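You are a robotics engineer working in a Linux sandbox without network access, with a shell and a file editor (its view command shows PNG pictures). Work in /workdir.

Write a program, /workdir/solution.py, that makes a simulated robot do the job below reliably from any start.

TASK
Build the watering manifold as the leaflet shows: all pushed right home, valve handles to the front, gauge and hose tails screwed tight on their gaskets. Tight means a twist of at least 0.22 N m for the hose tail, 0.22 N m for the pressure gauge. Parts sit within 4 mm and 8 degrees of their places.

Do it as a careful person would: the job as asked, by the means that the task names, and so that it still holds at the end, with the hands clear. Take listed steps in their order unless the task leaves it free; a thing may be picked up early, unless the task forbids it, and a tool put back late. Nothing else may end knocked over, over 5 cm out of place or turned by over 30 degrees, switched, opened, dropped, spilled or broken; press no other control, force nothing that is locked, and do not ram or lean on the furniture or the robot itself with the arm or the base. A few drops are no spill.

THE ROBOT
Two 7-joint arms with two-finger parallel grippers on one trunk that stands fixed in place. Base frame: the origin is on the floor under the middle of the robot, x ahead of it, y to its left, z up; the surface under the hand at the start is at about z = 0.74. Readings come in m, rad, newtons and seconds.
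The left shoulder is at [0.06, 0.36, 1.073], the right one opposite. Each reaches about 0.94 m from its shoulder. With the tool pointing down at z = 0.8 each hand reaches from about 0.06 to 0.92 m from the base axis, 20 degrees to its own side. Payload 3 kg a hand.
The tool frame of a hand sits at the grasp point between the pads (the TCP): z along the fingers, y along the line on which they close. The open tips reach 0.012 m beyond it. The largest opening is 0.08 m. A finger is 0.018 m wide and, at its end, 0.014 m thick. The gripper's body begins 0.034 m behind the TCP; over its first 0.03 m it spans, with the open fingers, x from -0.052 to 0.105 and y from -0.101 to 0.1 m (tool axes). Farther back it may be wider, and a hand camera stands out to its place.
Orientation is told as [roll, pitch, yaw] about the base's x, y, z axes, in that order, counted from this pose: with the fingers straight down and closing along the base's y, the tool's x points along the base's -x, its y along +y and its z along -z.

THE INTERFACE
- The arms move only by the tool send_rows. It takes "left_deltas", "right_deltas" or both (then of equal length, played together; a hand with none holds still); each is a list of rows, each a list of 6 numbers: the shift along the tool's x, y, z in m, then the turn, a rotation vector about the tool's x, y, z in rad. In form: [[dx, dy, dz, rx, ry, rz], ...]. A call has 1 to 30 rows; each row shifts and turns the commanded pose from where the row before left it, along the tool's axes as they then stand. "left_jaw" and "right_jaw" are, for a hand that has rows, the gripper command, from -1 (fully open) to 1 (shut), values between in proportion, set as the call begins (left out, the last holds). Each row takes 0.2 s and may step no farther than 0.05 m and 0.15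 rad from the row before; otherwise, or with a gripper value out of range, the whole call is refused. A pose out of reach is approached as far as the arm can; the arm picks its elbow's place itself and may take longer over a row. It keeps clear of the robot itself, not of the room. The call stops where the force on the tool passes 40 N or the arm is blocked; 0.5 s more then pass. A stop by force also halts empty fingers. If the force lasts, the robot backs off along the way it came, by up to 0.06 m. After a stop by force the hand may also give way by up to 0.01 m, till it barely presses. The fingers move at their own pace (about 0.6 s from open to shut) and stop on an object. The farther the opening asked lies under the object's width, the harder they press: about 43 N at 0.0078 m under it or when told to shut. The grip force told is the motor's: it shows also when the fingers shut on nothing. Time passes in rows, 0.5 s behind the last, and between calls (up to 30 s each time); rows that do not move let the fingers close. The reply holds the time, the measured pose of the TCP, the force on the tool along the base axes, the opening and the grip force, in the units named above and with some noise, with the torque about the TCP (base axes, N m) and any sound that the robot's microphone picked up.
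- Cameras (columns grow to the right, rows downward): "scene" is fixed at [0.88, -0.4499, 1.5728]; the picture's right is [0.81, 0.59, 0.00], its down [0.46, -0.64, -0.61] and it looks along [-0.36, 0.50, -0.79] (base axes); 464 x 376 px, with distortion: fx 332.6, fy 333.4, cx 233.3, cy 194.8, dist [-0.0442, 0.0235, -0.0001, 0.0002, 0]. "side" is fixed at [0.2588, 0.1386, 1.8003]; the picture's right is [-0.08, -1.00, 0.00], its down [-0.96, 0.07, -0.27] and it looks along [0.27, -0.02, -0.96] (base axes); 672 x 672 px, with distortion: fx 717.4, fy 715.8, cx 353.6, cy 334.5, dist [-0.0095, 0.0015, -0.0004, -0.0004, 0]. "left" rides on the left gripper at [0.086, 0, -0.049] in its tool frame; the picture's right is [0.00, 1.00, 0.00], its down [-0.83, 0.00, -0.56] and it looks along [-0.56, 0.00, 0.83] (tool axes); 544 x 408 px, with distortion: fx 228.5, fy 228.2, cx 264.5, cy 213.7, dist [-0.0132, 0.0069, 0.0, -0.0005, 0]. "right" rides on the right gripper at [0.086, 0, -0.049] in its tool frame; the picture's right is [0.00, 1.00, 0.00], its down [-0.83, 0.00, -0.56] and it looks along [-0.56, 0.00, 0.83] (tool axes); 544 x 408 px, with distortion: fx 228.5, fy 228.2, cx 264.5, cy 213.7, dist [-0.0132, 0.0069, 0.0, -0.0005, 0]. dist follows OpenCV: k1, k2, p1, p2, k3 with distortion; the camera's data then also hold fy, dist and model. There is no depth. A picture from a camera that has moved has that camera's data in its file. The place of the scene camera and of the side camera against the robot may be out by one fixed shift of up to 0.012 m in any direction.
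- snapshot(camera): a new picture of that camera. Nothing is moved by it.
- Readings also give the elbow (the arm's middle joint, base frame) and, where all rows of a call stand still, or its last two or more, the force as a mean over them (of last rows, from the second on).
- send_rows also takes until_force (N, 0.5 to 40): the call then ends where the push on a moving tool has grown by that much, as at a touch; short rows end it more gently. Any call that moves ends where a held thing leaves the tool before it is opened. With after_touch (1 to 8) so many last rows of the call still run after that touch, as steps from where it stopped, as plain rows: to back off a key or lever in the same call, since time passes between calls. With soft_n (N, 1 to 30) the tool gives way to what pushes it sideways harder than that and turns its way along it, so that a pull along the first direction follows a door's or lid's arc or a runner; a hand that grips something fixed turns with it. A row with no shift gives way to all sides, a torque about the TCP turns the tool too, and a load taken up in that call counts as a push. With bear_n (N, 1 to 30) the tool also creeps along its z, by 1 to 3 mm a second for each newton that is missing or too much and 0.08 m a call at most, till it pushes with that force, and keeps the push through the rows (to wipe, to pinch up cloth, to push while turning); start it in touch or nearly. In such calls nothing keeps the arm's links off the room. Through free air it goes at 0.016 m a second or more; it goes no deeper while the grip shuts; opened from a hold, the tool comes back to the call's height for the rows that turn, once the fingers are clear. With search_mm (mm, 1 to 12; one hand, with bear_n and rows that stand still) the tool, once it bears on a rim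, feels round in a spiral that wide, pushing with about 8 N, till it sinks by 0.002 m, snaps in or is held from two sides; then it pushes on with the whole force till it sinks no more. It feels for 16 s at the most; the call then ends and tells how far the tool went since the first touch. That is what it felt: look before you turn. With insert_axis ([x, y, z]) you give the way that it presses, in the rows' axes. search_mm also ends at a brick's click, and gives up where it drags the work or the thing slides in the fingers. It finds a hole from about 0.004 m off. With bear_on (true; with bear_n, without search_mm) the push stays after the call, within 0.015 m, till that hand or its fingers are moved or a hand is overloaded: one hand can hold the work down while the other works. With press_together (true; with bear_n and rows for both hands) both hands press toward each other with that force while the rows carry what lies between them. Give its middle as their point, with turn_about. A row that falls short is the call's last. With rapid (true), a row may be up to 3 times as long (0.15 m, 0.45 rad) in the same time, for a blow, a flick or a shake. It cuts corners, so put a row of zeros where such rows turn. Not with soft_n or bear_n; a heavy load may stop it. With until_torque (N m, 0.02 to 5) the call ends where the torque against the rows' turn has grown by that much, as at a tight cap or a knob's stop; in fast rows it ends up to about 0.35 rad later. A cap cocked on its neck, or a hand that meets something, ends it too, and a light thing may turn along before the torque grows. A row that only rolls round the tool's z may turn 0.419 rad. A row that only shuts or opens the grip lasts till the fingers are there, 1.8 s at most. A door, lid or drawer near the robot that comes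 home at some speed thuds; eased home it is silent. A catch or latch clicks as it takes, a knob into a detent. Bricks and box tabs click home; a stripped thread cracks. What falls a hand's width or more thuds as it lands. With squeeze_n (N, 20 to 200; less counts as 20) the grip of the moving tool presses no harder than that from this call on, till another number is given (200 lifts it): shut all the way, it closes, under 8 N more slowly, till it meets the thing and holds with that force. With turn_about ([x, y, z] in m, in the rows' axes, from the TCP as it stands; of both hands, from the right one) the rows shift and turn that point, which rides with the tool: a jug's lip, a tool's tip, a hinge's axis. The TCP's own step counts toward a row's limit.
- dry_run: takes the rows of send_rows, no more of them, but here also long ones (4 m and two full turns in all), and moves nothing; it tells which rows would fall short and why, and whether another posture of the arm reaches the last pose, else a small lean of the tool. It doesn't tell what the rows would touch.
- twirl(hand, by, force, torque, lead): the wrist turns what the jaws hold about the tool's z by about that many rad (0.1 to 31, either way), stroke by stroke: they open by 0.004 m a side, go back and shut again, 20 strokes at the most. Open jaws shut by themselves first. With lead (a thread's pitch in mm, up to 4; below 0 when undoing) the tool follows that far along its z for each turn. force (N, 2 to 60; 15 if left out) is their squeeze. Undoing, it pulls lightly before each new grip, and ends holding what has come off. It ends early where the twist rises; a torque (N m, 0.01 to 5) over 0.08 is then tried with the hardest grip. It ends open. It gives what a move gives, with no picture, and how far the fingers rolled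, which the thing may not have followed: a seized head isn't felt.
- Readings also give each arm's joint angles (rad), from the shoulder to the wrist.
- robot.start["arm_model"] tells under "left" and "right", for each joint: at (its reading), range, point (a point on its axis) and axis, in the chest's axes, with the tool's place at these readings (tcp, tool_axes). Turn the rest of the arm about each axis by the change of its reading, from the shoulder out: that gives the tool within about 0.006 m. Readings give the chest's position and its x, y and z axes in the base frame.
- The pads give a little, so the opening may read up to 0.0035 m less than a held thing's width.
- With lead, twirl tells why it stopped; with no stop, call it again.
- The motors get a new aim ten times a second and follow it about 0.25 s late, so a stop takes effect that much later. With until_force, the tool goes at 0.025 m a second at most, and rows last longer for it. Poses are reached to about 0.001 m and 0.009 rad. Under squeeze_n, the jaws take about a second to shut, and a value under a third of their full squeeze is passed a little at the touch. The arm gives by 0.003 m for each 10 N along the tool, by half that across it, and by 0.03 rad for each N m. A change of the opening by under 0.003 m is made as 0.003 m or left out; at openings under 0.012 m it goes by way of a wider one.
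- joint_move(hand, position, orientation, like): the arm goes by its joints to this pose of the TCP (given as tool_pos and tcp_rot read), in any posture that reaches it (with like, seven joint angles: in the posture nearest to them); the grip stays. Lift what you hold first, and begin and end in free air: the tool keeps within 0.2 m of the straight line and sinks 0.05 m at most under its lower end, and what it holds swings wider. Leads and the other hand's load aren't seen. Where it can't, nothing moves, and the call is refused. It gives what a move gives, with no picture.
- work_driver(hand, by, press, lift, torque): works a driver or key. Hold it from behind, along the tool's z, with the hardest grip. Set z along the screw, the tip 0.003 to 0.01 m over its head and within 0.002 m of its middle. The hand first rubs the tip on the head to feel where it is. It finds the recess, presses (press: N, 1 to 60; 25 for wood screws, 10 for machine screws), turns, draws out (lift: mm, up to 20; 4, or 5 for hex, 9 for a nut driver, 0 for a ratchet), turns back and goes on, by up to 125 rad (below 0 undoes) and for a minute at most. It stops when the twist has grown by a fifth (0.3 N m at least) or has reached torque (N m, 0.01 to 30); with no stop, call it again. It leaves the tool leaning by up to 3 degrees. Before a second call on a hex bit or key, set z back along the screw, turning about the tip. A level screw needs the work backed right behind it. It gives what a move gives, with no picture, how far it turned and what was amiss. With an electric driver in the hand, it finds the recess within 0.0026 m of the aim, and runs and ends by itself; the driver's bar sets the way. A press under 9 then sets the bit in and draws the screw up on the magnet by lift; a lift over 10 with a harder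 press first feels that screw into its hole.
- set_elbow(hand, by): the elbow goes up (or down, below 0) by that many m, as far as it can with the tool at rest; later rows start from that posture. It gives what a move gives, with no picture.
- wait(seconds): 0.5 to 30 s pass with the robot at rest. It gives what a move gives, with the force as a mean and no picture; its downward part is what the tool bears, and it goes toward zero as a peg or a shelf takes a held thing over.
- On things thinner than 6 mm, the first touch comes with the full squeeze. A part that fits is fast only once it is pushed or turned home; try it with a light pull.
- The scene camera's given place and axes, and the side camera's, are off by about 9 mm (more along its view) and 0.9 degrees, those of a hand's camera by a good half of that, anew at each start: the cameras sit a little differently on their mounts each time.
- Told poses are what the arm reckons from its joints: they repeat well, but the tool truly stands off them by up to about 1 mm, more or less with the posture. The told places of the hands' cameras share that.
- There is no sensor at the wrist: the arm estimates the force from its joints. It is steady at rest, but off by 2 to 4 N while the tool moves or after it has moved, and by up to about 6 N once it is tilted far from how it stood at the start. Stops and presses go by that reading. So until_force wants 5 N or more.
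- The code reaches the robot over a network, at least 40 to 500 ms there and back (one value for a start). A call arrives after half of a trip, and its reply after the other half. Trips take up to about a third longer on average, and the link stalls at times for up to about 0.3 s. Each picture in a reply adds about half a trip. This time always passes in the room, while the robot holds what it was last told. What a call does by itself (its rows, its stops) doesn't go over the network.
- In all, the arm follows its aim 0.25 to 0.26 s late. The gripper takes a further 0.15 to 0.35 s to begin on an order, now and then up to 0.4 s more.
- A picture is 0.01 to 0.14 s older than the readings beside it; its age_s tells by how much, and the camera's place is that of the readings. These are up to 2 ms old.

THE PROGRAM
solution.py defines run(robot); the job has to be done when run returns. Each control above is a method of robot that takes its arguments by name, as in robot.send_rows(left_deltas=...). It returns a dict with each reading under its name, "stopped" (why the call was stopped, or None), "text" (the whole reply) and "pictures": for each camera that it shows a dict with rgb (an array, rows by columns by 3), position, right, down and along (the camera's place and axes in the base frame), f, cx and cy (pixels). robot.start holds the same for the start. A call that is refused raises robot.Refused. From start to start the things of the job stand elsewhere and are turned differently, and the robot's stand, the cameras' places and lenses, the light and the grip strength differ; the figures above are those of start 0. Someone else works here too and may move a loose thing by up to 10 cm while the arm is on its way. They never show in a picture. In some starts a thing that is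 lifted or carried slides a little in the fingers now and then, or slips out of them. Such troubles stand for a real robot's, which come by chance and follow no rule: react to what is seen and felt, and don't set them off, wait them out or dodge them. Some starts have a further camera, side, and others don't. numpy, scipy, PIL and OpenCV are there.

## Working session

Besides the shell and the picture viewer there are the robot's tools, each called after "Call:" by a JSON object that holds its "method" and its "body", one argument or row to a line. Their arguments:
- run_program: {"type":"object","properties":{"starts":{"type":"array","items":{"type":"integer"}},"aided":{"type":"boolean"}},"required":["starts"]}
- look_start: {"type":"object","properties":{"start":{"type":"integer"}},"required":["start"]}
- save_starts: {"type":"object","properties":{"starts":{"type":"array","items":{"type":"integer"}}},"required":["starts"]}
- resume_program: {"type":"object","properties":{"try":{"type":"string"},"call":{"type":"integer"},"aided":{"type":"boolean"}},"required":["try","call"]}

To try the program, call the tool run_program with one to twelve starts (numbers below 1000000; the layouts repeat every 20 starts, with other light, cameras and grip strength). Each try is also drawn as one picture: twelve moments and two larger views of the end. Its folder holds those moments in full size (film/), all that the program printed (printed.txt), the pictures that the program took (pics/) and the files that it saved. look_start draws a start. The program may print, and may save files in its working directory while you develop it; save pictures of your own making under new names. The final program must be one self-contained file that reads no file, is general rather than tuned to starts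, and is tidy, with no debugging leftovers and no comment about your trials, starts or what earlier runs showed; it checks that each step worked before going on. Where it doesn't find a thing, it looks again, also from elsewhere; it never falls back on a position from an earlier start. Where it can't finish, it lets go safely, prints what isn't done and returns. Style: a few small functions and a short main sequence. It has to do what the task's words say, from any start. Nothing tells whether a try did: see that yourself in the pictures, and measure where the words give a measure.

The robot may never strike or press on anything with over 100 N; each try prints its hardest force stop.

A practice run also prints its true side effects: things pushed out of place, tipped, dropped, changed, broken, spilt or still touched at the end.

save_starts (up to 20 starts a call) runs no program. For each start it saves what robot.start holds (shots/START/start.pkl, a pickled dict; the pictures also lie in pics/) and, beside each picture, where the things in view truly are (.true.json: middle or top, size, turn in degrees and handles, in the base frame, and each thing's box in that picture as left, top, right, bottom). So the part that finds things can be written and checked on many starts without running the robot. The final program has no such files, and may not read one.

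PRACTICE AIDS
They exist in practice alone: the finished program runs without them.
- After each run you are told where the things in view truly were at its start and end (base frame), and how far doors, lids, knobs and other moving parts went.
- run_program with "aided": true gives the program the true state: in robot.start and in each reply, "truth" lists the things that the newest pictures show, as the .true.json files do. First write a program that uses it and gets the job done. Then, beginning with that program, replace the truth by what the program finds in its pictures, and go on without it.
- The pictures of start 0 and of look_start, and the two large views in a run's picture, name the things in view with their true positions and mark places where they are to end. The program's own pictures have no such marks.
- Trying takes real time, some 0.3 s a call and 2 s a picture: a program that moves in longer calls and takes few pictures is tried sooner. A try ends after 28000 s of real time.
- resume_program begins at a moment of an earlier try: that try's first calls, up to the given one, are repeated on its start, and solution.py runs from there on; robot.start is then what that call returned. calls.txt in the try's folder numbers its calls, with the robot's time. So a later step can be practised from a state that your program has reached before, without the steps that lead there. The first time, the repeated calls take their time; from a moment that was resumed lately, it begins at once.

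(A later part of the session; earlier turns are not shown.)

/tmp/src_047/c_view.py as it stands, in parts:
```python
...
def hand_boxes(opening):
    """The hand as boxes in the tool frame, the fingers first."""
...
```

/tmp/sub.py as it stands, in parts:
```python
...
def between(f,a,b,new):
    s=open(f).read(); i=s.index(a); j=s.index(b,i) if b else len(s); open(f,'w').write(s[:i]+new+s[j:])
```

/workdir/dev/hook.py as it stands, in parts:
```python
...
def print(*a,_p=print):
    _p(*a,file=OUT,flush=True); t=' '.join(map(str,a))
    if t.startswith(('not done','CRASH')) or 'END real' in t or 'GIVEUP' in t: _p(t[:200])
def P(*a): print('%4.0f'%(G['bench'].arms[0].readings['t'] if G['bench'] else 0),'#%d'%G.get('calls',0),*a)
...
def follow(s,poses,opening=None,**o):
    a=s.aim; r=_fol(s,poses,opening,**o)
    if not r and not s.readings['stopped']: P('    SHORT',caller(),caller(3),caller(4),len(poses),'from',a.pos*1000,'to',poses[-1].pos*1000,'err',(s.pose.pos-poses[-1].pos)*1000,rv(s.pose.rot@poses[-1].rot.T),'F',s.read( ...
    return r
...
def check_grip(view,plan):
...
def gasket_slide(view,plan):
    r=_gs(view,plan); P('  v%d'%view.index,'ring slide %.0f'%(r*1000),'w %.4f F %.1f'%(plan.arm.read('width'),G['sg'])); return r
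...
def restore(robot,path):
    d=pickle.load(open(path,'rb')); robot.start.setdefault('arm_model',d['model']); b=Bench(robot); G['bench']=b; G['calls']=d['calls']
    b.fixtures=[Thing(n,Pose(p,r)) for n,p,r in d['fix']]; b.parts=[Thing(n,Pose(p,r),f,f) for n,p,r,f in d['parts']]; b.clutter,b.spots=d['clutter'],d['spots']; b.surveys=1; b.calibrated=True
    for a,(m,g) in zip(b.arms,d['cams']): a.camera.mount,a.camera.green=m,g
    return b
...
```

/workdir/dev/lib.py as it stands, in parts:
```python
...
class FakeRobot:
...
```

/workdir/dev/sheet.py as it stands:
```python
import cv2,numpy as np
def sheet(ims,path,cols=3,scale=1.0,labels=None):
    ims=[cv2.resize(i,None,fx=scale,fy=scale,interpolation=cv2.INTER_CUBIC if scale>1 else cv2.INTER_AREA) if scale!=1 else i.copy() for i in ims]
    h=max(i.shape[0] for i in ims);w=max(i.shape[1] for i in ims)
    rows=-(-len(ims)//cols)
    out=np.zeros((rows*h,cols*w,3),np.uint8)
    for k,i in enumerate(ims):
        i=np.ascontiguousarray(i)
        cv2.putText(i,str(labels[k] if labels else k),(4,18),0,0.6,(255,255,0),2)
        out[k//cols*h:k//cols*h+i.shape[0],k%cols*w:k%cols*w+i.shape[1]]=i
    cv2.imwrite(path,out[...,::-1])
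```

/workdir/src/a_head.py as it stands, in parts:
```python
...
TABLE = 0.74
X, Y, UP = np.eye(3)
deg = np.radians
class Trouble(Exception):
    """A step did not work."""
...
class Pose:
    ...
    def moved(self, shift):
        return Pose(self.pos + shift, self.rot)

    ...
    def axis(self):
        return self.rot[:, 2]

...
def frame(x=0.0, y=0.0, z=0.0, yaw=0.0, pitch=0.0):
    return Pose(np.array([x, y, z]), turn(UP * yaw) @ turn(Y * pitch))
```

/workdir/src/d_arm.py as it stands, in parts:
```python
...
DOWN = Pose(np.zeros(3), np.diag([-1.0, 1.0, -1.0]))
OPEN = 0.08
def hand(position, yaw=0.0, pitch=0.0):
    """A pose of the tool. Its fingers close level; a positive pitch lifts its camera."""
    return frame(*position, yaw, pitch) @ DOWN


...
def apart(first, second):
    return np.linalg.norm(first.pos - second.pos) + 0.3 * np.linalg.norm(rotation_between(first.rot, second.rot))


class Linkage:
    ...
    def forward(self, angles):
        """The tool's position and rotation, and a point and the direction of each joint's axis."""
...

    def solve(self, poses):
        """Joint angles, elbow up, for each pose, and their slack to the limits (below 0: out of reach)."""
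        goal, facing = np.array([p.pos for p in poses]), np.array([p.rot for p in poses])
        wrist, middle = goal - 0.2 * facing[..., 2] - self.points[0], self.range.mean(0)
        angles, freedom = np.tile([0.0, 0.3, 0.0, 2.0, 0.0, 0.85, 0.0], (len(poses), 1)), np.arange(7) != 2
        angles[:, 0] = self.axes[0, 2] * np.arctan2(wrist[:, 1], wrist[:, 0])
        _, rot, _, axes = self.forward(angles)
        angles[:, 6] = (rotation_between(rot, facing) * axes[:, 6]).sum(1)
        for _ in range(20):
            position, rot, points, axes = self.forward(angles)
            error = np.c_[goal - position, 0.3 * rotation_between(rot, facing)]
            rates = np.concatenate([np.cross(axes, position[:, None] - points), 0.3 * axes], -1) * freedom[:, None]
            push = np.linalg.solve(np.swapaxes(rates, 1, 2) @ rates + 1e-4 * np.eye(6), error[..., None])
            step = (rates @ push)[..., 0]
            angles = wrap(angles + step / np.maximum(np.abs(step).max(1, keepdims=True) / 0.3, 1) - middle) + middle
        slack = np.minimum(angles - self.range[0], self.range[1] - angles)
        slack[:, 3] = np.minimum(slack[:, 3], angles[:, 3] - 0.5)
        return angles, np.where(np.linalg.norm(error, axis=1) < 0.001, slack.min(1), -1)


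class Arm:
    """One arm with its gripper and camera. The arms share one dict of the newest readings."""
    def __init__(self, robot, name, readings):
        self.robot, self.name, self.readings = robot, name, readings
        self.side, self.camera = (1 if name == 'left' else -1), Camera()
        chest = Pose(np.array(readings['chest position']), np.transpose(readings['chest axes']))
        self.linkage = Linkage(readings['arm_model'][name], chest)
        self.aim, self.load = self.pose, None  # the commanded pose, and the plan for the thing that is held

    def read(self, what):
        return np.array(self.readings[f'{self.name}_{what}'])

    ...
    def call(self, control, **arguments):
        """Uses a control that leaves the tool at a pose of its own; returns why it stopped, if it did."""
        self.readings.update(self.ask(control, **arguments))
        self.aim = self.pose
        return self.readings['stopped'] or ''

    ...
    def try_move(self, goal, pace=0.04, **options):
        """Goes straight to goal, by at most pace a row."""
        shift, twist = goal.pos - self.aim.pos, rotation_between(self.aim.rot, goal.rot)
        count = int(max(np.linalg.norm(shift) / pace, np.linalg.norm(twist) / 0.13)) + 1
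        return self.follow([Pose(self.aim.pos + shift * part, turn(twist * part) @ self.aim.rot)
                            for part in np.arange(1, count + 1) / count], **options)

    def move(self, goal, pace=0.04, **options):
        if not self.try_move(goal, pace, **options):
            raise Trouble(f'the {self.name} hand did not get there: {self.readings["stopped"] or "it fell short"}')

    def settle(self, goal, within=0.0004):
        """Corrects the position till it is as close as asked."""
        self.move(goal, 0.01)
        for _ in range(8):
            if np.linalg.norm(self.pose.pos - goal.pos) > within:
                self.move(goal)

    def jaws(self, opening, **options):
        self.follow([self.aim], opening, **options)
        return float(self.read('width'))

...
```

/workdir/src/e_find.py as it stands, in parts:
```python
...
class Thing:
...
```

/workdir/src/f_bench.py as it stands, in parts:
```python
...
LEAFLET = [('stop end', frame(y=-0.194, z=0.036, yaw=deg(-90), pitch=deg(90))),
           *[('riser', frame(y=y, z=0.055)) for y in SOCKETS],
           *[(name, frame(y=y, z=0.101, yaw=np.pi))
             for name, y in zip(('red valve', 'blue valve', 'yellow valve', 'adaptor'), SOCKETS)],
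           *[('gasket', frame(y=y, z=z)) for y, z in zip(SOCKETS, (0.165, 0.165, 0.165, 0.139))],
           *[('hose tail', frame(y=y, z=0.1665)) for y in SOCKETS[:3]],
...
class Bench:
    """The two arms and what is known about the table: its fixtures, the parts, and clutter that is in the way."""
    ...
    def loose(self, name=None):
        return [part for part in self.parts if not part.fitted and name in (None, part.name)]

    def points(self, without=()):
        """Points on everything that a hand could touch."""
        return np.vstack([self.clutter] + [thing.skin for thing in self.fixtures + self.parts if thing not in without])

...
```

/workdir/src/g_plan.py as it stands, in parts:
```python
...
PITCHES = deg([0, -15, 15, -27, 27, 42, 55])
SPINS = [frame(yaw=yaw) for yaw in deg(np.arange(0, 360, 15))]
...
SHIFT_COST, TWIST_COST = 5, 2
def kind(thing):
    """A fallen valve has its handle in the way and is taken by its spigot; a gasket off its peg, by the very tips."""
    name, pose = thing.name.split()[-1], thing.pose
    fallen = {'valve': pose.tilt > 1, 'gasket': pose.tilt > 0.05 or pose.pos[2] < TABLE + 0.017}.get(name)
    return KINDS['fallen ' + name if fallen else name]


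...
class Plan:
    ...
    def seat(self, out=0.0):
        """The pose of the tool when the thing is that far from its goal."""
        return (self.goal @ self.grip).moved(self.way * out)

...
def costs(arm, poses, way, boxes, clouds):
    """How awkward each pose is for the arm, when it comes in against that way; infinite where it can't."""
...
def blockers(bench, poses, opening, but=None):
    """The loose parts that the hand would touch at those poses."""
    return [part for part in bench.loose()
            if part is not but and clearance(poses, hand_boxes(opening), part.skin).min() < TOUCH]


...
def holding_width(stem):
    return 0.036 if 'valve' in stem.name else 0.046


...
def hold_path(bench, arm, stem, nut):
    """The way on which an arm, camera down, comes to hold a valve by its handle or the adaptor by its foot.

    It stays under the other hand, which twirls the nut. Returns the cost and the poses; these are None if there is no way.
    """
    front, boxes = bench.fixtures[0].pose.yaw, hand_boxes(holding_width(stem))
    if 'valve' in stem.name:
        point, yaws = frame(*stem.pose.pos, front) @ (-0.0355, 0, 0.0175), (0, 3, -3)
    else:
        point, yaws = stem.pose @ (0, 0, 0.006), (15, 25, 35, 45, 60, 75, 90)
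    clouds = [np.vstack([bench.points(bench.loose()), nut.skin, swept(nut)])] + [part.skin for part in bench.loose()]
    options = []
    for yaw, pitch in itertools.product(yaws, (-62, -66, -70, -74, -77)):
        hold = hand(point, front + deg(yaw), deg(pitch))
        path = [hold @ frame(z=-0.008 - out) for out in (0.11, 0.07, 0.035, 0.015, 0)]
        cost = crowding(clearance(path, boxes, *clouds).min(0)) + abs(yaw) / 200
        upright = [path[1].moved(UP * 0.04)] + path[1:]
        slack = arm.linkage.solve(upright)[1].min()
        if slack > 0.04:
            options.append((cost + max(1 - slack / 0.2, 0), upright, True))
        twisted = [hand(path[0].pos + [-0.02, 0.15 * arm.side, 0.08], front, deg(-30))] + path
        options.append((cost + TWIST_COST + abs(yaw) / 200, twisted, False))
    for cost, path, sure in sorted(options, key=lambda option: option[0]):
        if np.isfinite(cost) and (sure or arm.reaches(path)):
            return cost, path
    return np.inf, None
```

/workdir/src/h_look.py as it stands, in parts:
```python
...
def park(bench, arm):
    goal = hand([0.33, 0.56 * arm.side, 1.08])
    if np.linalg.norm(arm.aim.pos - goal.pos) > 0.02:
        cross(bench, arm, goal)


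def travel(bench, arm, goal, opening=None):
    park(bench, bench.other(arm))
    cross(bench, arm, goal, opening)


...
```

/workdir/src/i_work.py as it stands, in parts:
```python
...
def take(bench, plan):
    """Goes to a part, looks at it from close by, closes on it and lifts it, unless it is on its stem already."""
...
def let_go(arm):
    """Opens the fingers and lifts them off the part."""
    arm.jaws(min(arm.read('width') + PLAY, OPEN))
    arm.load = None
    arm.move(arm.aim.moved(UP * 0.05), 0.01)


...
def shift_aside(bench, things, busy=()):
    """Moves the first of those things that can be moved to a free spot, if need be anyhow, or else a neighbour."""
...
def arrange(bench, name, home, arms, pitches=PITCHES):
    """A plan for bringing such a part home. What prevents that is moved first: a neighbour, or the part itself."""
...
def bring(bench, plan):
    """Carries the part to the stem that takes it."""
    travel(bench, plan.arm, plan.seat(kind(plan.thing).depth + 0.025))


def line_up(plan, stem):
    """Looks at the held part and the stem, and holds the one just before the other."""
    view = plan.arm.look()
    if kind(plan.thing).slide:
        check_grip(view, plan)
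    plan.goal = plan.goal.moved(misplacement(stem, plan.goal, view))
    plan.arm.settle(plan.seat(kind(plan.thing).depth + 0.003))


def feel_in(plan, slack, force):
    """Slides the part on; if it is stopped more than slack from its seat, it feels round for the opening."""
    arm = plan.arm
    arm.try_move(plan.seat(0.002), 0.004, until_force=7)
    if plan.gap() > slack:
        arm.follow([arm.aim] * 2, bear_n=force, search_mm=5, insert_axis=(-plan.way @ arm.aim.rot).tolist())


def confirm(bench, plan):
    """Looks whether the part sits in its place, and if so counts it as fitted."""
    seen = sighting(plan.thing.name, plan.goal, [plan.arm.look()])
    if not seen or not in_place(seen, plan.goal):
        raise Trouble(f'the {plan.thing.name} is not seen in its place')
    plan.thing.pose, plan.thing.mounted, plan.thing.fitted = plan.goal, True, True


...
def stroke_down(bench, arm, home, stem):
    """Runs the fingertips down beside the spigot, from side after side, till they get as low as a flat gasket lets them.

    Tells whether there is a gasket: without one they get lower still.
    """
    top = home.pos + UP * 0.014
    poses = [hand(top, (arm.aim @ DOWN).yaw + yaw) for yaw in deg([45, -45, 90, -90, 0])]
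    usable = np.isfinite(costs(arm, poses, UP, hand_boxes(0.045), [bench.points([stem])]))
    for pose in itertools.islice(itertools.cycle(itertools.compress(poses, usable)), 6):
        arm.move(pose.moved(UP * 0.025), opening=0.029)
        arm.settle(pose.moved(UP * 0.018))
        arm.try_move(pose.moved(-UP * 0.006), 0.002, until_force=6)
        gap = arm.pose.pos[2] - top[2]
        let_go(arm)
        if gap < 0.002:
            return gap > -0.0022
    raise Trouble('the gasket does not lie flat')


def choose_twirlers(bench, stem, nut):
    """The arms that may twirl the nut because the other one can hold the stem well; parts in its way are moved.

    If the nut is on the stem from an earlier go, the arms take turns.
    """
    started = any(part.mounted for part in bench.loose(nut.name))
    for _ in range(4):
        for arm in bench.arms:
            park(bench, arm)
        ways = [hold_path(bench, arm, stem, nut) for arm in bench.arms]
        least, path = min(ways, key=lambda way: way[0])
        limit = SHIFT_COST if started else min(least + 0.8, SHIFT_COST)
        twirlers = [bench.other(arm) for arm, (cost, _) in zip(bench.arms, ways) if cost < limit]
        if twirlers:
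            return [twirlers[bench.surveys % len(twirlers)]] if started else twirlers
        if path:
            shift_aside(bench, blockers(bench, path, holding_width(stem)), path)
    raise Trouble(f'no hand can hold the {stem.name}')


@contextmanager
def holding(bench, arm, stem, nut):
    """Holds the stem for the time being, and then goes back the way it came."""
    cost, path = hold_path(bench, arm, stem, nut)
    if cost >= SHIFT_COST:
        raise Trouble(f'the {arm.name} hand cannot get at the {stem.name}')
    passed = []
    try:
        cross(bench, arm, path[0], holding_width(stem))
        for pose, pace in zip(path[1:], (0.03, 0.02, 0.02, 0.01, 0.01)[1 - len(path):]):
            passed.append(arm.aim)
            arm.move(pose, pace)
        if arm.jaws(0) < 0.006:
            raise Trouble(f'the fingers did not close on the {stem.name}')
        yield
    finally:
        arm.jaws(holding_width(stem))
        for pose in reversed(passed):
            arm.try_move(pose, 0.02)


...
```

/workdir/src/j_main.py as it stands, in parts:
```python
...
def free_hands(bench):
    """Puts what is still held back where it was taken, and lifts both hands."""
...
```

```bash
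cd /workdir; python - <<'P'
import sys; sys.path.insert(0,'/tmp'); from sub import *
f='/workdir/src/i_work.py'
between(f,"def choose_twirlers(",None,'''def choose_twirlers(bench, stem, nut):
    """The arms that may twirl the nut because the other one can hold the stem well; parts in its way are moved.

    If the nut is on the stem from an earlier go, the arms take turns.
    """
    started = any(part.mounted for part in bench.loose(nut.name))
    for _ in range(4):
        for arm in bench.arms:
            park(bench, arm)
        ways = [hold_path(bench, arm, stem, nut) for arm in bench.arms]
        least, path = min(ways, key=lambda way: way[0])
        limit = SHIFT_COST if started else min(least + 0.8, SHIFT_COST)
        twirlers = [bench.other(arm) for arm, (cost, _) in zip(bench.arms, ways) if cost < limit]
        if twirlers:
            return [twirlers[bench.surveys % len(twirlers)]] if started else twirlers
        if path:
            shift_aside(bench, blockers(bench, path, holding_width(stem)), path)
    raise Trouble(f'no hand can hold the {stem.name}')


@contextmanager
def holding(bench, arm, stem, nut):
    """Holds the stem for the time being. The hand comes and goes while the other one is out of its way."""
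    cost, path = hold_path(bench, arm, stem, nut)
    if cost >= SHIFT_COST:
        raise Trouble(f'the {arm.name} hand cannot get at the {stem.name}')
    travel(bench, arm, path[0], holding_width(stem))
    other, passed = bench.other(arm), []
    try:
        for pose in path[1:]:
            passed.append(arm.aim)
            arm.move(pose, 0.01 + 0.2 * apart(pose, path[-1]))
        arm.settle(path[-1])
        if arm.jaws(0) < 0.006:
            raise Trouble(f'the fingers did not close on the {stem.name}')
        arm.busy = True
        yield
    finally:
        with suppress(Trouble):
            if not other.load:
                let_go(other)
            park(bench, other)
        arm.busy = False
        arm.jaws(holding_width(stem))
        for pose in reversed(passed):
            arm.try_move(pose, 0.02)


def screw_on(bench, name, home, stem):
    """Fits a part with a nut: one hand twirls it tight while the other keeps the stem from turning along."""
    plan = arrange(bench, name, home, choose_twirlers(bench, stem, Thing(name, home)), PITCHES[:1])
    arm, stopped = plan.arm, ''
    if not plan.thing.mounted:
        take(bench, plan)
    with holding(bench, bench.other(arm), stem, Thing(name, home)):
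        if plan.thing.mounted:
            take(bench, plan)
        else:
            bring(bench, plan)
            line_up(plan, stem)
        arm.load = None  # the thread takes the nut at the first touch, so it is never drawn back
        if plan.gap() > 0.008:
            feel_in(plan, 0.0095, 8)
        for _ in range(6):
            stopped = stopped or arm.call('twirl', hand=arm.name, by=9.5, force=20, torque=0.3, lead=1.8)
        if 'rose to the torque' not in stopped or plan.gap() > 0.005:
            raise Trouble(f'the {name} did not get tight')
        let_go(arm)
        confirm(bench, plan)
''')
f='/workdir/src/h_look.py'
sub(f,"""    park(bench, bench.other(arm))
""","""    if not bench.other(arm).busy:
        park(bench, bench.other(arm))
""")
f='/workdir/src/d_arm.py'
sub(f,"""        self.aim, self.load = self.pose, None  # the commanded pose, and the plan for the thing that is held
""","""        self.aim, self.load = self.pose, None  # the commanded pose, and the plan for the thing that is carried
        self.busy = False  # it holds a stem for the other arm
""")
f='/workdir/src/g_plan.py'
sub(f,"""    front, boxes = bench.fixtures[0].pose.yaw, hand_boxes(holding_width(stem))
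""","""    front, boxes = bench.fixtures[0].pose.yaw, hand_boxes(holding_width(stem))
    seats = [nut.pose @ spin @ hand(UP * kind(nut).height) for spin in SPINS]
    if np.isinf(costs(bench.other(arm), seats, UP, hand_boxes(OPEN), [bench.points(bench.loose() + [stem])])).all():
        return np.inf, None
""")
P
cat > dev/t_arms.py <<'P'
exec(open('/workdir/dev/lib.py').read())
np.set_printoptions(precision=2)
b=Bench(FakeRobot(5)); b.fixtures=[Thing('manifold',frame()),Thing('peg strip',frame(0.2,0,0.3))]
Arm.reaches=lambda s,p:True
def body(arm,q):
    p,r,pts,_=arm.linkage.forward(q[None]); pts=pts[0]; t=np.linspace(0,1,8)[:,None]; tool=Pose(p[0],r[0])
    fl=tool@np.array([0,0,-0.22]); C=np.vstack([a+(c-a)*t for a,c in ((pts[0],pts[3]),(pts[3],pts[5]),(pts[5],fl),(fl,tool@np.array([0,0,-0.13])))])
    H=tool@np.vstack([bx[0]+(bx[1]-bx[0])*np.array(list(itertools.product(*[np.linspace(0,1,n) for n in (3,7,3)]))) for bx in hand_boxes(0.04)[:8]])
    return np.vstack([C,H]),np.r_[np.full(len(C),0.065),np.zeros(len(H))]
def gap(A,B):
    D=np.linalg.norm(A[0][:,None]-B[0][None],axis=-1)-A[1][:,None]-B[1][None]; i,j=np.unravel_index(D.argmin(),D.shape); return D.min(),min(i//8,4),min(j//8,4)
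for x,Y0 in [(0.518,0.15),(0.518,0.05),(0.518,-0.05),(0.568,-0.05),(0.568,0.05),(0.618,0.15),(0.618,0),(0.668,0.15),(0.668,0)]:
  for k in range(4):
    M=frame(x,Y0,TABLE); b.fixtures[0].pose=M; b.parts=[Thing(n,M@p,True,True) for n,p in LEAFLET[:13+k]]
    stem=b.parts[5+k]; nut=Thing(LEAFLET[13+k][0],M@LEAFLET[13+k][1]); ways=[hold_path(b,a,stem,nut) for a in b.arms]; j=int(ways[1][0]<ways[0][0]); arm=b.arms[j]; tw=b.other(arm); path=ways[j][1]
    s='%.3f %5.2f %-12s costs %.1f %.1f holder %-5s'%(x,stem.pose.pos[1],stem.name,ways[0][0],ways[1][0],arm.name)
    if path and len(path)==5:
        B=body(arm,arm.linkage.solve([path[-1]])[0][0]); seats=[nut.pose@sp@hand(UP*kind(nut).height) for sp in SPINS]; c=costs(tw,seats,UP,hand_boxes(0.05),[b.points([stem])]); G=[]
        for i in np.argsort(c)[:8]:
            if np.isfinite(c[i]):
                q0,q1=tw.linkage.solve([hand([0.33,0.56*tw.side,1.08]),seats[i].moved(UP*0.035)])[0]; g=[gap(body(tw,q),B) for q in np.linspace(q0,q1,20)]; G.append((min(g),int(np.argmin([a[0] for a in g]))))
        q=tw.linkage.solve([seats[c.argmin()]])[0][0]; T=min(gap(body(tw,np.r_[q[:6],a]),B) for a in np.arange(-3,3,0.4))
        s+=' yaw %d tilt %d route %.3f %d %d at %d; twirl %.3f %d %d'%(np.degrees(np.arctan2(path[-1].axis[1],path[-1].axis[0])),180-np.degrees(path[-1].tilt),*min(G)[0],min(G)[1],*T)
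    print(s,flush=True)
P
OMP_NUM_THREADS=1 python dev/t_arms.py
```

```text
0.518  0.29 red valve    costs inf 2.3 holder right
0.518  0.20 blue valve   costs 0.9 2.3 holder left  yaw 3 tilt 65 route 0.025 4 1 at 19; twirl 0.008 4 3
0.518  0.10 yellow valve costs 0.3 2.3 holder left  yaw -3 tilt 74 route 0.043 4 1 at 19; twirl 0.025 4 3
0.518  0.01 adaptor      costs 2.3 1.5 holder right yaw 14 tilt 77 route 0.020 4 1 at 19; twirl 0.006 4 4
0.518  0.19 red valve    costs 0.9 2.3 holder left  yaw 3 tilt 65 route 0.025 4 1 at 19; twirl 0.008 4 3
0.518  0.10 blue valve   costs 0.3 2.3 holder left  yaw -3 tilt 74 route 0.043 4 1 at 19; twirl 0.025 4 3
0.518  0.00 yellow valve costs 0.6 0.6 holder left  yaw -3 tilt 77 route 0.047 4 4 at 19; twirl 0.030 4 4
0.518 -0.09 adaptor      costs 3.6 1.8 holder right yaw 59 tilt 77 route 0.024 4 1 at 19; twirl 0.006 4 4
0.518  0.09 red valve    costs 0.3 1.2 holder left  yaw -3 tilt 74 route 0.043 4 1 at 19; twirl 0.025 4 3
0.518 -0.00 blue valve   costs 0.6 0.6 holder left  yaw -3 tilt 77 route 0.047 4 4 at 19; twirl 0.030 4 4
0.518 -0.10 yellow valve costs 2.3 0.3 holder right yaw -3 tilt 77 route 0.047 4 4 at 19; twirl 0.030 4 4
0.518 -0.19 adaptor      costs 3.6 1.8 holder right yaw 59 tilt 77 route 0.024 4 1 at 19; twirl 0.006 4 4
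0.568  0.09 red valve    costs 0.3 2.3 holder left  yaw -3 tilt 74 route 0.043 4 1 at 19; twirl 0.025 4 3
0.568 -0.00 blue valve   costs 0.6 0.7 holder left  yaw -3 tilt 77 route 0.047 4 4 at 19; twirl 0.030 4 4
0.568 -0.10 yellow valve costs 2.3 0.3 holder right yaw -3 tilt 77 route 0.047 4 4 at 19; twirl 0.030 4 4
0.568 -0.19 adaptor      costs 3.6 1.7 holder right yaw 45 tilt 77 route 0.024 4 1 at 19; twirl 0.006 4 4
0.568  0.19 red valve    costs 0.3 2.3 holder left  yaw -3 tilt 65 route 0.021 4 1 at 19; twirl 0.008 4 3
0.568  0.10 blue valve   costs 0.3 2.3 holder left  yaw -3 tilt 74 route 0.043 4 1 at 19; twirl 0.025 4 3
0.568  0.00 yellow valve costs 0.6 0.7 holder left  yaw -3 tilt 77 route 0.047 4 4 at 19; twirl 0.030 4 4
0.568 -0.09 adaptor      costs 3.6 1.8 holder right yaw 59 tilt 77 route 0.025 4 1 at 19; twirl 0.006 4 4
0.618  0.29 red valve    costs inf 2.3 holder right
0.618  0.20 blue valve   costs 0.3 2.3 holder left  yaw 0 tilt 65 route 0.026 4 1 at 19; twirl 0.008 4 3
0.618  0.10 yellow valve costs 0.3 2.3 holder left  yaw -3 tilt 74 route 0.043 4 1 at 19; twirl 0.025 4 3
0.618  0.01 adaptor      costs 3.6 1.5 holder right yaw 14 tilt 77 route 0.020 4 1 at 19; twirl 0.006 4 4
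0.618  0.14 red valve    costs 0.3 2.3 holder left  yaw -3 tilt 70 route 0.033 4 1 at 19; twirl 0.016 4 3
0.618  0.05 blue valve   costs 0.4 1.0 holder left  yaw -3 tilt 77 route 0.047 4 4 at 19; twirl 0.030 4 4
0.618 -0.05 yellow valve costs 1.0 0.4 holder right yaw 3 tilt 77 route 0.047 4 4 at 19; twirl 0.030 4 4
0.618 -0.14 adaptor      costs 3.6 1.7 holder right yaw 45 tilt 77 route 0.024 4 1 at 19; twirl 0.006 4 4
0.668  0.29 red valve    costs inf 1.8 holder right yaw -3 tilt 61 route 0.024 4 3 at 19; twirl -0.001 4 3
0.668  0.20 blue valve   costs inf 2.3 holder right
0.668  0.10 yellow valve costs 0.3 2.3 holder left  yaw -3 tilt 74 route 0.043 4 1 at 19; twirl 0.025 4 3
0.668  0.01 adaptor      costs 3.6 1.7 holder right yaw 14 tilt 77 route 0.021 4 1 at 19; twirl 0.006 4 4
0.668  0.14 red valve    costs 0.3 2.3 holder left  yaw -3 tilt 70 route 0.033 4 1 at 19; twirl 0.016 4 3
0.668  0.05 blue valve   costs 0.5 1.1 holder left  yaw -3 tilt 77 route 0.047 4 4 at 19; twirl 0.030 4 4
0.668 -0.05 yellow valve costs 1.1 0.5 holder right yaw 3 tilt 77 route 0.047 4 4 at 19; twirl 0.030 4 4
0.668 -0.14 adaptor      costs 3.6 inf holder left 
```

```bash
cd /workdir; python - <<'P'
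import sys; sys.path.insert(0,'/tmp'); from sub import *
f='/workdir/src/g_plan.py'
sub(f,"(0, 3, -3)","{0: 0, 5: 0.5, -5: 0.5}")
sub(f,"(15, 25, 35, 45, 60, 75, 90)","{yaw: yaw / 200 for yaw in (15, 25, 35, 45, 60, 75, 90)}")
sub(f,"*clouds).min(0)) + abs(yaw) / 200","*clouds).min(0)) + yaws[yaw]")
sub(f,"cost + TWIST_COST + abs(yaw) / 200","cost + TWIST_COST")
f='/workdir/src/i_work.py'
sub(f,"""    poses = [hand(top, (arm.aim @ DOWN).yaw + yaw) for yaw in deg([45, -45, 90, -90, 0])]
""","""    yaws = bench.fixtures[0].pose.yaw + deg([45, -45, 0])  # on these sides a finger does not meet a valve's handle
    poses = [hand(top, yaw) for yaw in sorted(yaws, key=lambda yaw: abs(np.cos(yaw - (arm.aim @ DOWN).yaw)))]
""")
sub(f,"""    if kind(plan.thing).slide:
        check_grip(view, plan)
""","""    if plan.thing.name != 'gasket':
        check_grip(view, plan)
    elif np.isinf(gasket_slide(view, plan)):
        raise Trouble('the gasket has left the fingers')
""")
P
cat > /tmp/exp.py <<'P'
np.set_printoptions(precision=2)
def main(robot):
    bench=restore(robot,'/workdir/runs/047_start21/state16.pkl')
    for x,Y0,k in CASES:
        M=frame(x,Y0,TABLE); bench.fixtures[0].pose=M
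        bench.parts=[Thing(n,M@p,True,True) for n,p in LEAFLET[:13+k]]
        stem=bench.parts[5+k]; nut=Thing(LEAFLET[13+k][0],M@LEAFLET[13+k][1])
        try:
            for arm in bench.arms: park(bench,arm)
            ways=[hold_path(bench,arm,stem,nut) for arm in bench.arms]
            j=int(ways[1][0]<ways[0][0]); arm=bench.arms[j]; tw=bench.other(arm); path=ways[j][1]
            P('CASE',x,'%.2f'%stem.pose.pos[1],stem.name,'costs',[('%.1f'%w[0]) for w in ways],'holder',arm.name)
            if path is None: continue
            seats=[nut.pose@s@hand(UP*kind(nut).height) for s in SPINS]; c=costs(tw,seats,UP,hand_boxes(0.05),[bench.points([stem])]); seat=seats[c.argmin()]
            j0=arm.jaws; arm.jaws=lambda o: max(j0(max(o,0.012)),0.012)
            try:
              with holding(bench,arm,stem,nut):
                P('   HOLD',len(path),'yaw %d tilt %d'%(np.degrees(np.arctan2(path[-1].axis[1],path[-1].axis[0])),180-np.degrees(path[-1].tilt)),'q',arm.read('joint angles'),'err',(arm.pose.pos-path[-1].pos)*1000)
                travel(bench,tw,seat.moved(UP*0.036),0.042)
                if x<0.6:
                    tw.move(seat,0.01); F=[]
                    for a in (1,1,-1,-1,-1,-1,1,1):
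                        ok=tw.follow([tw.aim@frame(yaw=a*0.3*i) for i in (1,2,3,4)],until_force=10); F.append('%s%.0f/%.0f'%('' if ok else '!',np.linalg.norm(tw.read('wrist_force')),np.linalg.norm(arm.read('wrist_force'))))
                    P('   SPIN',*F)
            finally: arm.jaws=j0
        except Trouble as t: P('   TROUBLE',t); free_hands(bench)
CASES=[(0.518,0.15,k) for k in range(4)]+[(0.518,0,k) for k in range(4)]+[(0.518,0.05,3),(0.518,0.1,0)]+[(0.568,-0.05,k) for k in range(4)]+[(0.568,0.05,k) for k in (0,3)]+[(0.618,0.15,k) for k in range(4)]+[(0.618,0.1,0),(0.618,0,2),(0.618,0,3)]
P
dev/build.sh dev/hook.py /tmp/exp.py
```

```text
(no output)
```

Call:
{"method": "resume_program", "body": {
  "try": "047_start21",
  "call": 624,
  "aided": true
}}

```text
start 21: the program ran to its end; ended at 3123 s after 696 calls; force stops 0; side effects: none; picture: runs/060_start21/film.png
truly, at the start (base frame, m): white riser middle [0.579, 0.435, 0.775], turned 105.0 degrees; red outlet valve middle [0.803, 0.438, 0.778], turned -119.0 degrees; black gasket middle [0.554, 0.276, 0.761], turned -90.0 degrees; white riser middle [0.756, 0.289, 0.775], turned -179.0 degrees; blue outlet valve middle [0.592, 0.489, 0.778], turned 92.0 degrees; black gasket middle [0.554, 0.211, 0.761], turned -90.0 degrees; white riser middle [0.412, 0.27, 0.775], turned -59.0 degrees; yellow outlet valve middle [0.458, 0.36, 0.778], turned 144.0 degrees; black gasket middle [0.554, 0.146, 0.761], turned -90.0 degrees; white riser middle [0.539, 0.358, 0.775], turned -54.0 degrees; threaded adaptor middle [0.569, -0.051, 0.765], turned -144.0 degrees; black gasket middle [0.555, 0.081, 0.761], turned -90.0 degrees; grey stop end middle [0.458, -0.097, 0.754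], turned 175.0 degrees; hose tail middle [0.464, 0.116, 0.761], turned -121.0 degrees; hose tail middle [0.467, 0.042, 0.754], turned -85.0 degrees; hose tail middle [0.563, -0.121, 0.754], turned 31.0 degrees
truly, at the end (base frame, m): white riser middle [0.668, 0.007, 0.83], turned 29.0 degrees; red outlet valve middle [0.658, 0.292, 0.879], turned -91.0 degrees; black gasket middle [0.669, 0.292, 0.905], turned -77.0 degrees; white riser middle [0.668, 0.197, 0.83], turned -165.0 degrees; blue outlet valve middle [0.657, 0.198, 0.879], turned -90.0 degrees; black gasket middle [0.668, 0.007, 0.879], turned -98.0 degrees; white riser middle [0.668, 0.102, 0.83], turned -90.0 degrees; yellow outlet valve middle [0.658, 0.102, 0.879], turned -90.0 degrees; black gasket middle [0.668, 0.102, 0.905], turned -110.0 degrees; white riser middle [0.668, 0.292, 0.83], turned -76.0 degrees; threaded adaptor middle [0.668, 0.007, 0.866], turned -135.0 degrees; black gasket middle [0.668, 0.197, 0.905], turned -69.0 degrees; grey stop end middle [0.668, -0.059, 0.776], turned 0.0 degrees; hose tail middle [0.668, 0.292, 0.928], turned -34.0 degrees; hose tail middle [0.668, 0.198, 0.928], turned 127.0 degrees; hose tail middle [0.668, 0.102, 0.928], turned -87.0 degrees
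3123 #1269 END real 628
```

```bash
cd /workdir; cut -c1-250 runs/060_start21/full.txt
```

```text
1609 #589 CASE 0.518 0.29 red valve costs ['inf', 'inf'] holder left
1609 #590 CASE 0.518 0.20 blue valve costs ['0.9', '2.3'] holder left
1641 #603    HOLD 5 yaw 0 tilt 65 q [-0.29  0.18  0.78  2.77 -2.56  1.01 -3.4 ] err [ 0.11 -0.1   0.25]
1663 #613    SPIN 3/3 2/4 3/3 4/2 3/2 3/2 3/2 2/2
1691 #623 CASE 0.518 0.10 yellow valve costs ['0.4', '1.7'] holder left
1717 #636    HOLD 5 yaw 0 tilt 77 q [ 0.15  0.37  0.62  2.64 -2.36  1.35 -3.44] err [-0.11  0.1   0.2 ]
1739 #646    SPIN 4/3 3/4 2/4 3/4 4/4 3/4 3/2 2/2
1769 #657 CASE 0.518 0.01 adaptor costs ['2.3', '1.5'] holder right
1794 #668    HOLD 5 yaw 14 tilt 77 q [ 0.96  0.47 -0.13  2.36 -2.5   1.06 -3.29] err [-0.07  0.02 -0.2 ]
1814 #678    SPIN 3/3 3/4 2/4 1/4 2/4 2/3 2/3 2/4
1843 #694 CASE 0.518 0.14 red valve costs ['0.5', '2.8'] holder left
1872 #707    HOLD 5 yaw 0 tilt 70 q [ 0.8   0.21 -0.11  2.68 -2.38  1.03 -3.3 ] err [-0.58 -0.3   0.16]
1894 #717    SPIN 4/1 3/2 4/2 3/1 3/2 4/2 3/3 3/3
1922 #727 CASE 0.518 0.05 blue valve costs ['0.4', '1.0'] holder left
1948 #738    HOLD 5 yaw 0 tilt 77 q [ 0.86  0.37  0.04  2.5  -2.18  1.2  -3.37] err [-0.21  0.4  -0.2 ]
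1968 #748    SPIN 4/3 3/2 3/2 4/2 3/2 2/2 4/2 4/3
1997 #759 CASE 0.518 -0.05 yellow valve costs ['1.0', '0.4'] holder right
2021 #770    HOLD 5 yaw 0 tilt 77 q [ 0.99  0.37 -0.09  2.5  -2.15  1.16 -3.36] err [-0.21 -0.2  -0.3 ]
2043 #780    SPIN 3/4 3/3 2/4 2/3 3/4 3/4 3/4 1/3
2070 #791 CASE 0.518 -0.14 adaptor costs ['3.5', '1.8'] holder right
2079 #794     joint_move right [ 480.9 -208.8 1079.7] F [-3.2, 1.1, -3.2] w 0.0461  
2094 #802    HOLD 5 yaw 59 tilt 77 q [ 0.11  0.37  0.06  2.55  2.21  1.19 -2.98] err [-0.    0.05  0.2 ]
2116 #812    SPIN 3/4 3/4 2/3 3/4 2/4 2/4 2/4 2/3
2137 #823 CASE 0.518 -0.09 adaptor costs ['3.5', '1.8'] holder right
2152 #831    HOLD 5 yaw 59 tilt 77 q [ 0.23  0.39  0.07  2.51  2.34  1.15 -2.99] err [-0.2   0.05 -0.3 ]
2173 #841    SPIN 1/4 3/4 2/5 2/5 3/4 2/4 1/4 1/3
2194 #852 CASE 0.518 0.24 red valve costs ['1.9', '2.3'] holder left
2216 #860    HOLD 5 yaw 0 tilt 61 q [ 0.49  0.08 -0.12  2.78 -2.69  0.81 -3.27] err [-0.04 -0.2   0.44]
2239 #870    SPIN 4/3 3/1 3/1 3/1 4/1 2/1 4/1 2/1
2250 #875     joint_move right [ 330.5 -560.4 1080.2] F [-0.9, 0.7, -2.7] w 0.0581  
2276 #883 CASE 0.568 0.09 red valve costs ['0.4', '1.7'] holder left
2307 #900    HOLD 5 yaw 0 tilt 77 q [ 0.73  0.37 -0.01  2.49 -2.36  1.13 -3.33] err [-0.11  0.8   0.5 ]
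2328 #910    SPIN 3/1 2/3 4/3 4/2 3/1 3/1 3/2 4/2
2356 #921 CASE 0.568 -0.00 blue valve costs ['0.8', '0.7'] holder right
2384 #935    HOLD 5 yaw 0 tilt 77 q [ 0.91  0.48 -0.04  2.29 -2.17  1.11 -3.44] err [-0.21 -0.3  -0.2 ]
2404 #945    SPIN 2/4 3/4 2/3 3/3 3/3 3/3 3/4 3/3
2433 #957 CASE 0.568 -0.10 yellow valve costs ['2.3', '0.4'] holder right
2456 #966    HOLD 5 yaw 0 tilt 77 q [ 0.7   0.37  0.01  2.5  -2.37  1.14 -3.34] err [ 0.19 -0.1   0.  ]
2478 #976    SPIN 1/3 2/3 3/3 3/3 2/3 2/3 2/3 2/3
2508 #988 CASE 0.568 -0.19 adaptor costs ['3.5', '1.7'] holder right
2516 #991     joint_move right [ 514.9 -246.6 1080.1] F [-2.0, 0.0, -1.5] w 0.0461  
2531 #1000    HOLD 5 yaw 45 tilt 77 q [ 0.17  0.39 -0.04  2.52  2.43  1.17 -2.97] err [-0.09 -0.29  0.1 ]
2554 #1010    SPIN 2/2 2/2 3/2 2/3 1/2 3/4 2/4 2/4
2564 #1013     SHORT swing cross park 28 from [ 567.51 -193.17  977.12] to [ 330.  560. 1080.] err [-3.1 -0.1 -3.1] [-0.29 -0.11  0.11] F [ 1.1  0.7 -1.6] w 0.0583 q [ 0.2  -0.93 -0.73  2.65 -0.58  1.32 -0.12]
2565 #1015     joint_move left [ 329.8  560.3 1079.7] F [1.4, 0.9, -0.6] w 0.0583  
2582 #1024 CASE 0.568 0.19 red valve costs ['0.3', '2.3'] holder left
2603 #1032    HOLD 5 yaw 0 tilt 70 q [-0.17  0.28  0.61  2.65 -2.62  1.06 -3.42] err [-0.18  0.2   0.16]
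2627 #1042    SPIN 3/1 4/2 4/2 3/2 3/1 2/1 3/1 2/1
2656 #1053 CASE 0.568 -0.09 adaptor costs ['3.5', '1.8'] holder right
2664 #1056     joint_move right [ 530.6 -159.3 1079.7] F [-2.0, 1.2, -1.0] w 0.0461  
2680 #1065    HOLD 5 yaw 59 tilt 77 q [ 0.23  0.46  0.05  2.37  2.29  1.1  -2.92] err [ 0.2  -0.35  0.2 ]
2700 #1075    SPIN 2/3 1/4 2/3 3/3 3/3 2/2 2/3 3/3
2721 #1086 CASE 0.618 0.29 red valve costs ['inf', '2.3'] holder right
2730 #1090     joint_move right [ 454.6  142.4 1079.5] F [-2.1, -0.4, -1.2] w 0.036  
2745 #1099    HOLD 6 yaw 0 tilt 65 q [ 1.41  1.17 -0.64  1.2  -0.94  0.62  1.99] err [ 0.11  0.   -0.15]
2772 #1112     joint_move right [ 330.5 -560.2 1080. ] F [-2.4, 0.4, -0.6] w 0.036  
2775 #1114 CASE 0.618 0.20 blue valve costs ['0.3', '2.3'] holder left
2806 #1130    HOLD 5 yaw 0 tilt 65 q [ 0.46  0.3  -0.08  2.47 -2.64  0.8  -3.31] err [ 0.01  0.2  -0.25]
2842 #1142 CASE 0.618 0.10 yellow valve costs ['0.4', '2.3'] holder left
2865 #1152    HOLD 5 yaw 0 tilt 77 q [ 0.59  0.43  0.03  2.38 -2.44  1.09 -3.38] err [0.29 0.2  0.1 ]
2900 #1165 CASE 0.618 0.01 adaptor costs ['3.5', '1.5'] holder right
2931 #1181    HOLD 5 yaw 14 tilt 77 q [ 0.5   0.59  0.17  2.12 -2.67  0.98 -3.42] err [-0.07 -0.08 -0.7 ]
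2965 #1194 CASE 0.618 0.24 red valve costs ['inf', '2.3'] holder right
2986 #1205    HOLD 6 yaw 0 tilt 65 q [ 1.71  1.31 -1.06  1.51 -0.41  0.31  1.81] err [ 0.31 -0.3  -0.05]
3014 #1218     joint_move right [ 329.9 -559.4 1079.7] F [-0.5, 1.1, 0.3] w 0.036  
3018 #1219 CASE 0.618 -0.05 yellow valve costs ['1.1', '0.5'] holder right
3044 #1232    HOLD 5 yaw 0 tilt 77 q [ 0.19  0.55  0.52  2.31 -2.43  1.24 -3.58] err [ 0.19 -0.1   0.4 ]
3078 #1245 CASE 0.618 -0.14 adaptor costs ['3.5', '1.7'] holder right
3101 #1260    HOLD 5 yaw 45 tilt 77 q [ 0.37  0.48 -0.13  2.34  2.54  1.11 -2.9 ] err [0.41 0.01 0.  ]
3123 #1269 END real 628
```

```bash
cd /workdir; python - <<'P'
import sys; sys.path.insert(0,'/tmp'); from sub import *
f='/workdir/src/d_arm.py'
sub(f,'''    def solve(self, poses):
        """Joint angles, elbow up, for each pose, and their slack to the limits (below 0: out of reach)."""''',
'''    def solve(self, poses, swivel=0.0):
        """Joint angles for each pose, elbow up or swivelled, and their slack to the limits (below 0: out of reach)."""''')
sub(f,"np.tile([0.0, 0.3, 0.0, 2.0, 0.0, 0.85, 0.0]","np.tile([0.0, 0.3, swivel, 2.0, 0.0, 0.85, 0.0]")
P
cat > dev/t_ik2.py <<'P'
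exec(open('/workdir/dev/lib.py').read())
np.set_printoptions(precision=2)
b=Bench(FakeRobot(5)); arm=b.arms[1]
for x,y in ((0.518,0.29),(0.518,0.24),(0.568,0.29),(0.568,0.24),(0.618,0.29),(0.618,0.243),(0.668,0.29),(0.668,0.243),(0.668,0.195),(0.518,-0.29),(0.618,-0.29)):
    for pitch in (-62,-70):
        row=[]; best=None
        for sw in (0.8,0.4,0,-0.4,-0.8,-1.1):
            h=hand([x-0.0355,y,0.8585],0,deg(pitch)); P=[h@frame(z=-0.008-o) for o in (0,0.035,0.07)]; q,s=arm.linkage.solve(P+[P[-1].moved(UP*0.04)],sw); row.append('%5.2f'%s.min())
            if best is None or s.min()>best[0]: best=(s.min(),q[2],arm.linkage.forward(q[2:3])[2][0,3])
        print(x,'%5.2f'%y,pitch,' '.join(row),best[1],best[2])
P
python dev/t_ik2.py
```

```text
0.518  0.29 -62 -0.11 -0.14 -0.13 -0.08  0.07  0.39 [ 2.07  1.21 -1.1   1.67 -0.2   0.5   1.68] [-0.02 -0.05  1.15]
0.518  0.29 -70 -0.17 -0.23 -0.24 -0.21 -0.10  0.16 [ 2.08  1.25 -1.1   1.66 -0.42  0.54  1.91] [-0.03 -0.05  1.14]
0.518  0.24 -62 -0.19 -0.23 -0.22 -0.19 -0.08  0.22 [ 2.11  1.09 -1.1   1.88 -0.42  0.41  1.84] [-0.03 -0.07  1.19]
0.518  0.24 -70 -0.26 -0.27 -0.28 -0.26 -0.24 -0.00 [ 2.13  1.15 -1.1   1.85 -0.63  0.47  2.08] [-0.04 -0.06  1.17]
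0.568  0.29 -62 -0.05 -0.09 -0.08 -0.03  0.12  0.34 [ 1.96  1.25 -1.1   1.59 -0.15  0.47  1.61] [ 0.01 -0.04  1.14]
0.568  0.29 -70 -0.11 -0.18 -0.20 -0.17 -0.06  0.20 [ 1.97  1.29 -1.1   1.58 -0.41  0.5   1.88] [ 0.01 -0.04  1.13]
0.568  0.24 -62 -0.13 -0.18 -0.18 -0.15 -0.03  0.30 [ 2.01  1.14 -1.1   1.8  -0.36  0.36  1.76] [-0.   -0.05  1.17]
0.568  0.24 -70 -0.20 -0.28 -0.27 -0.28 -0.22  0.02 [ 2.02  1.18 -1.1   1.78 -0.64  0.42  2.05] [-0.01 -0.05  1.16]
0.618  0.29 -62  0.03 -0.02 -0.02  0.03  0.20  0.30 [ 1.84  1.3  -1.1   1.49 -0.09  0.45  1.54] [ 0.05 -0.04  1.12]
0.618  0.29 -70 -0.05 -0.13 -0.15 -0.13 -0.02  0.24 [ 1.85  1.33 -1.1   1.48 -0.39  0.47  1.83] [ 0.04 -0.04  1.11]
0.618  0.24 -62 -0.06 -0.11 -0.12 -0.09  0.04  0.36 [ 1.89  1.2  -1.1   1.7  -0.25  0.33  1.65] [ 0.03 -0.04  1.15]
0.618  0.24 -70 -0.14 -0.22 -0.25 -0.25 -0.17  0.08 [ 1.9   1.23 -1.1   1.68 -0.6   0.38  2.  ] [ 0.03 -0.04  1.14]
0.668  0.29 -62  0.11  0.06  0.06  0.11  0.29  0.24 [ 1.54  1.13 -0.8   1.31 -0.64  0.53  1.79] [ 0.13 -0.05  1.15]
0.668  0.29 -70  0.02 -0.06 -0.09 -0.06  0.05  0.23 [ 1.72  1.37 -1.1   1.35 -0.34  0.45  1.77] [ 0.09 -0.04  1.1 ]
0.668  0.24 -62  0.02 -0.04 -0.06 -0.02  0.13  0.31 [ 1.77  1.27 -1.1   1.58 -0.13  0.31  1.53] [ 0.07 -0.04  1.13]
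0.668  0.24 -70 -0.07 -0.16 -0.20 -0.20 -0.12  0.15 [ 1.78  1.28 -1.1   1.56 -0.54  0.34  1.93] [ 0.07 -0.04  1.13]
0.668  0.20 -62 -0.06 -0.13 -0.16 -0.15 -0.05  0.36 [ 1.8   1.16 -1.1   1.76 -0.39  0.2   1.71] [ 0.06 -0.05  1.16]
0.668  0.20 -70 -0.15 -0.25 -0.28 -0.27 -0.28 -1.00 [ 0.36  0.95  0.8   1.71 -2.18  1.33  2.23] [ 0.31 -0.2   1.21]
0.518 -0.29 -62 -1.00 -0.01 -0.01 -0.83 -0.78 -0.70 [-0.08 -0.25  0.4   3.01 -2.8   0.71 -3.18] [ 0.06 -0.33  1.4 ]
0.518 -0.29 -70 -1.00 -0.05 -0.06 -1.02 -0.83 -1.00 [-0.03 -0.15  0.4   3.08 -2.76  1.01 -3.16] [ 0.09 -0.33  1.4 ]
0.618 -0.29 -62 -0.67 -0.04 -0.05 -0.64 -0.61 -0.60 [-0.21  0.02  0.4   2.71 -2.87  0.68 -3.27] [ 0.15 -0.35  1.39]
0.618 -0.29 -70 -0.10 -0.08 -0.07 -0.86 -0.77 -0.68 [ 0.22  0.07  0.    2.79 -2.89  0.94 -3.22] [ 0.16 -0.34  1.38]
```

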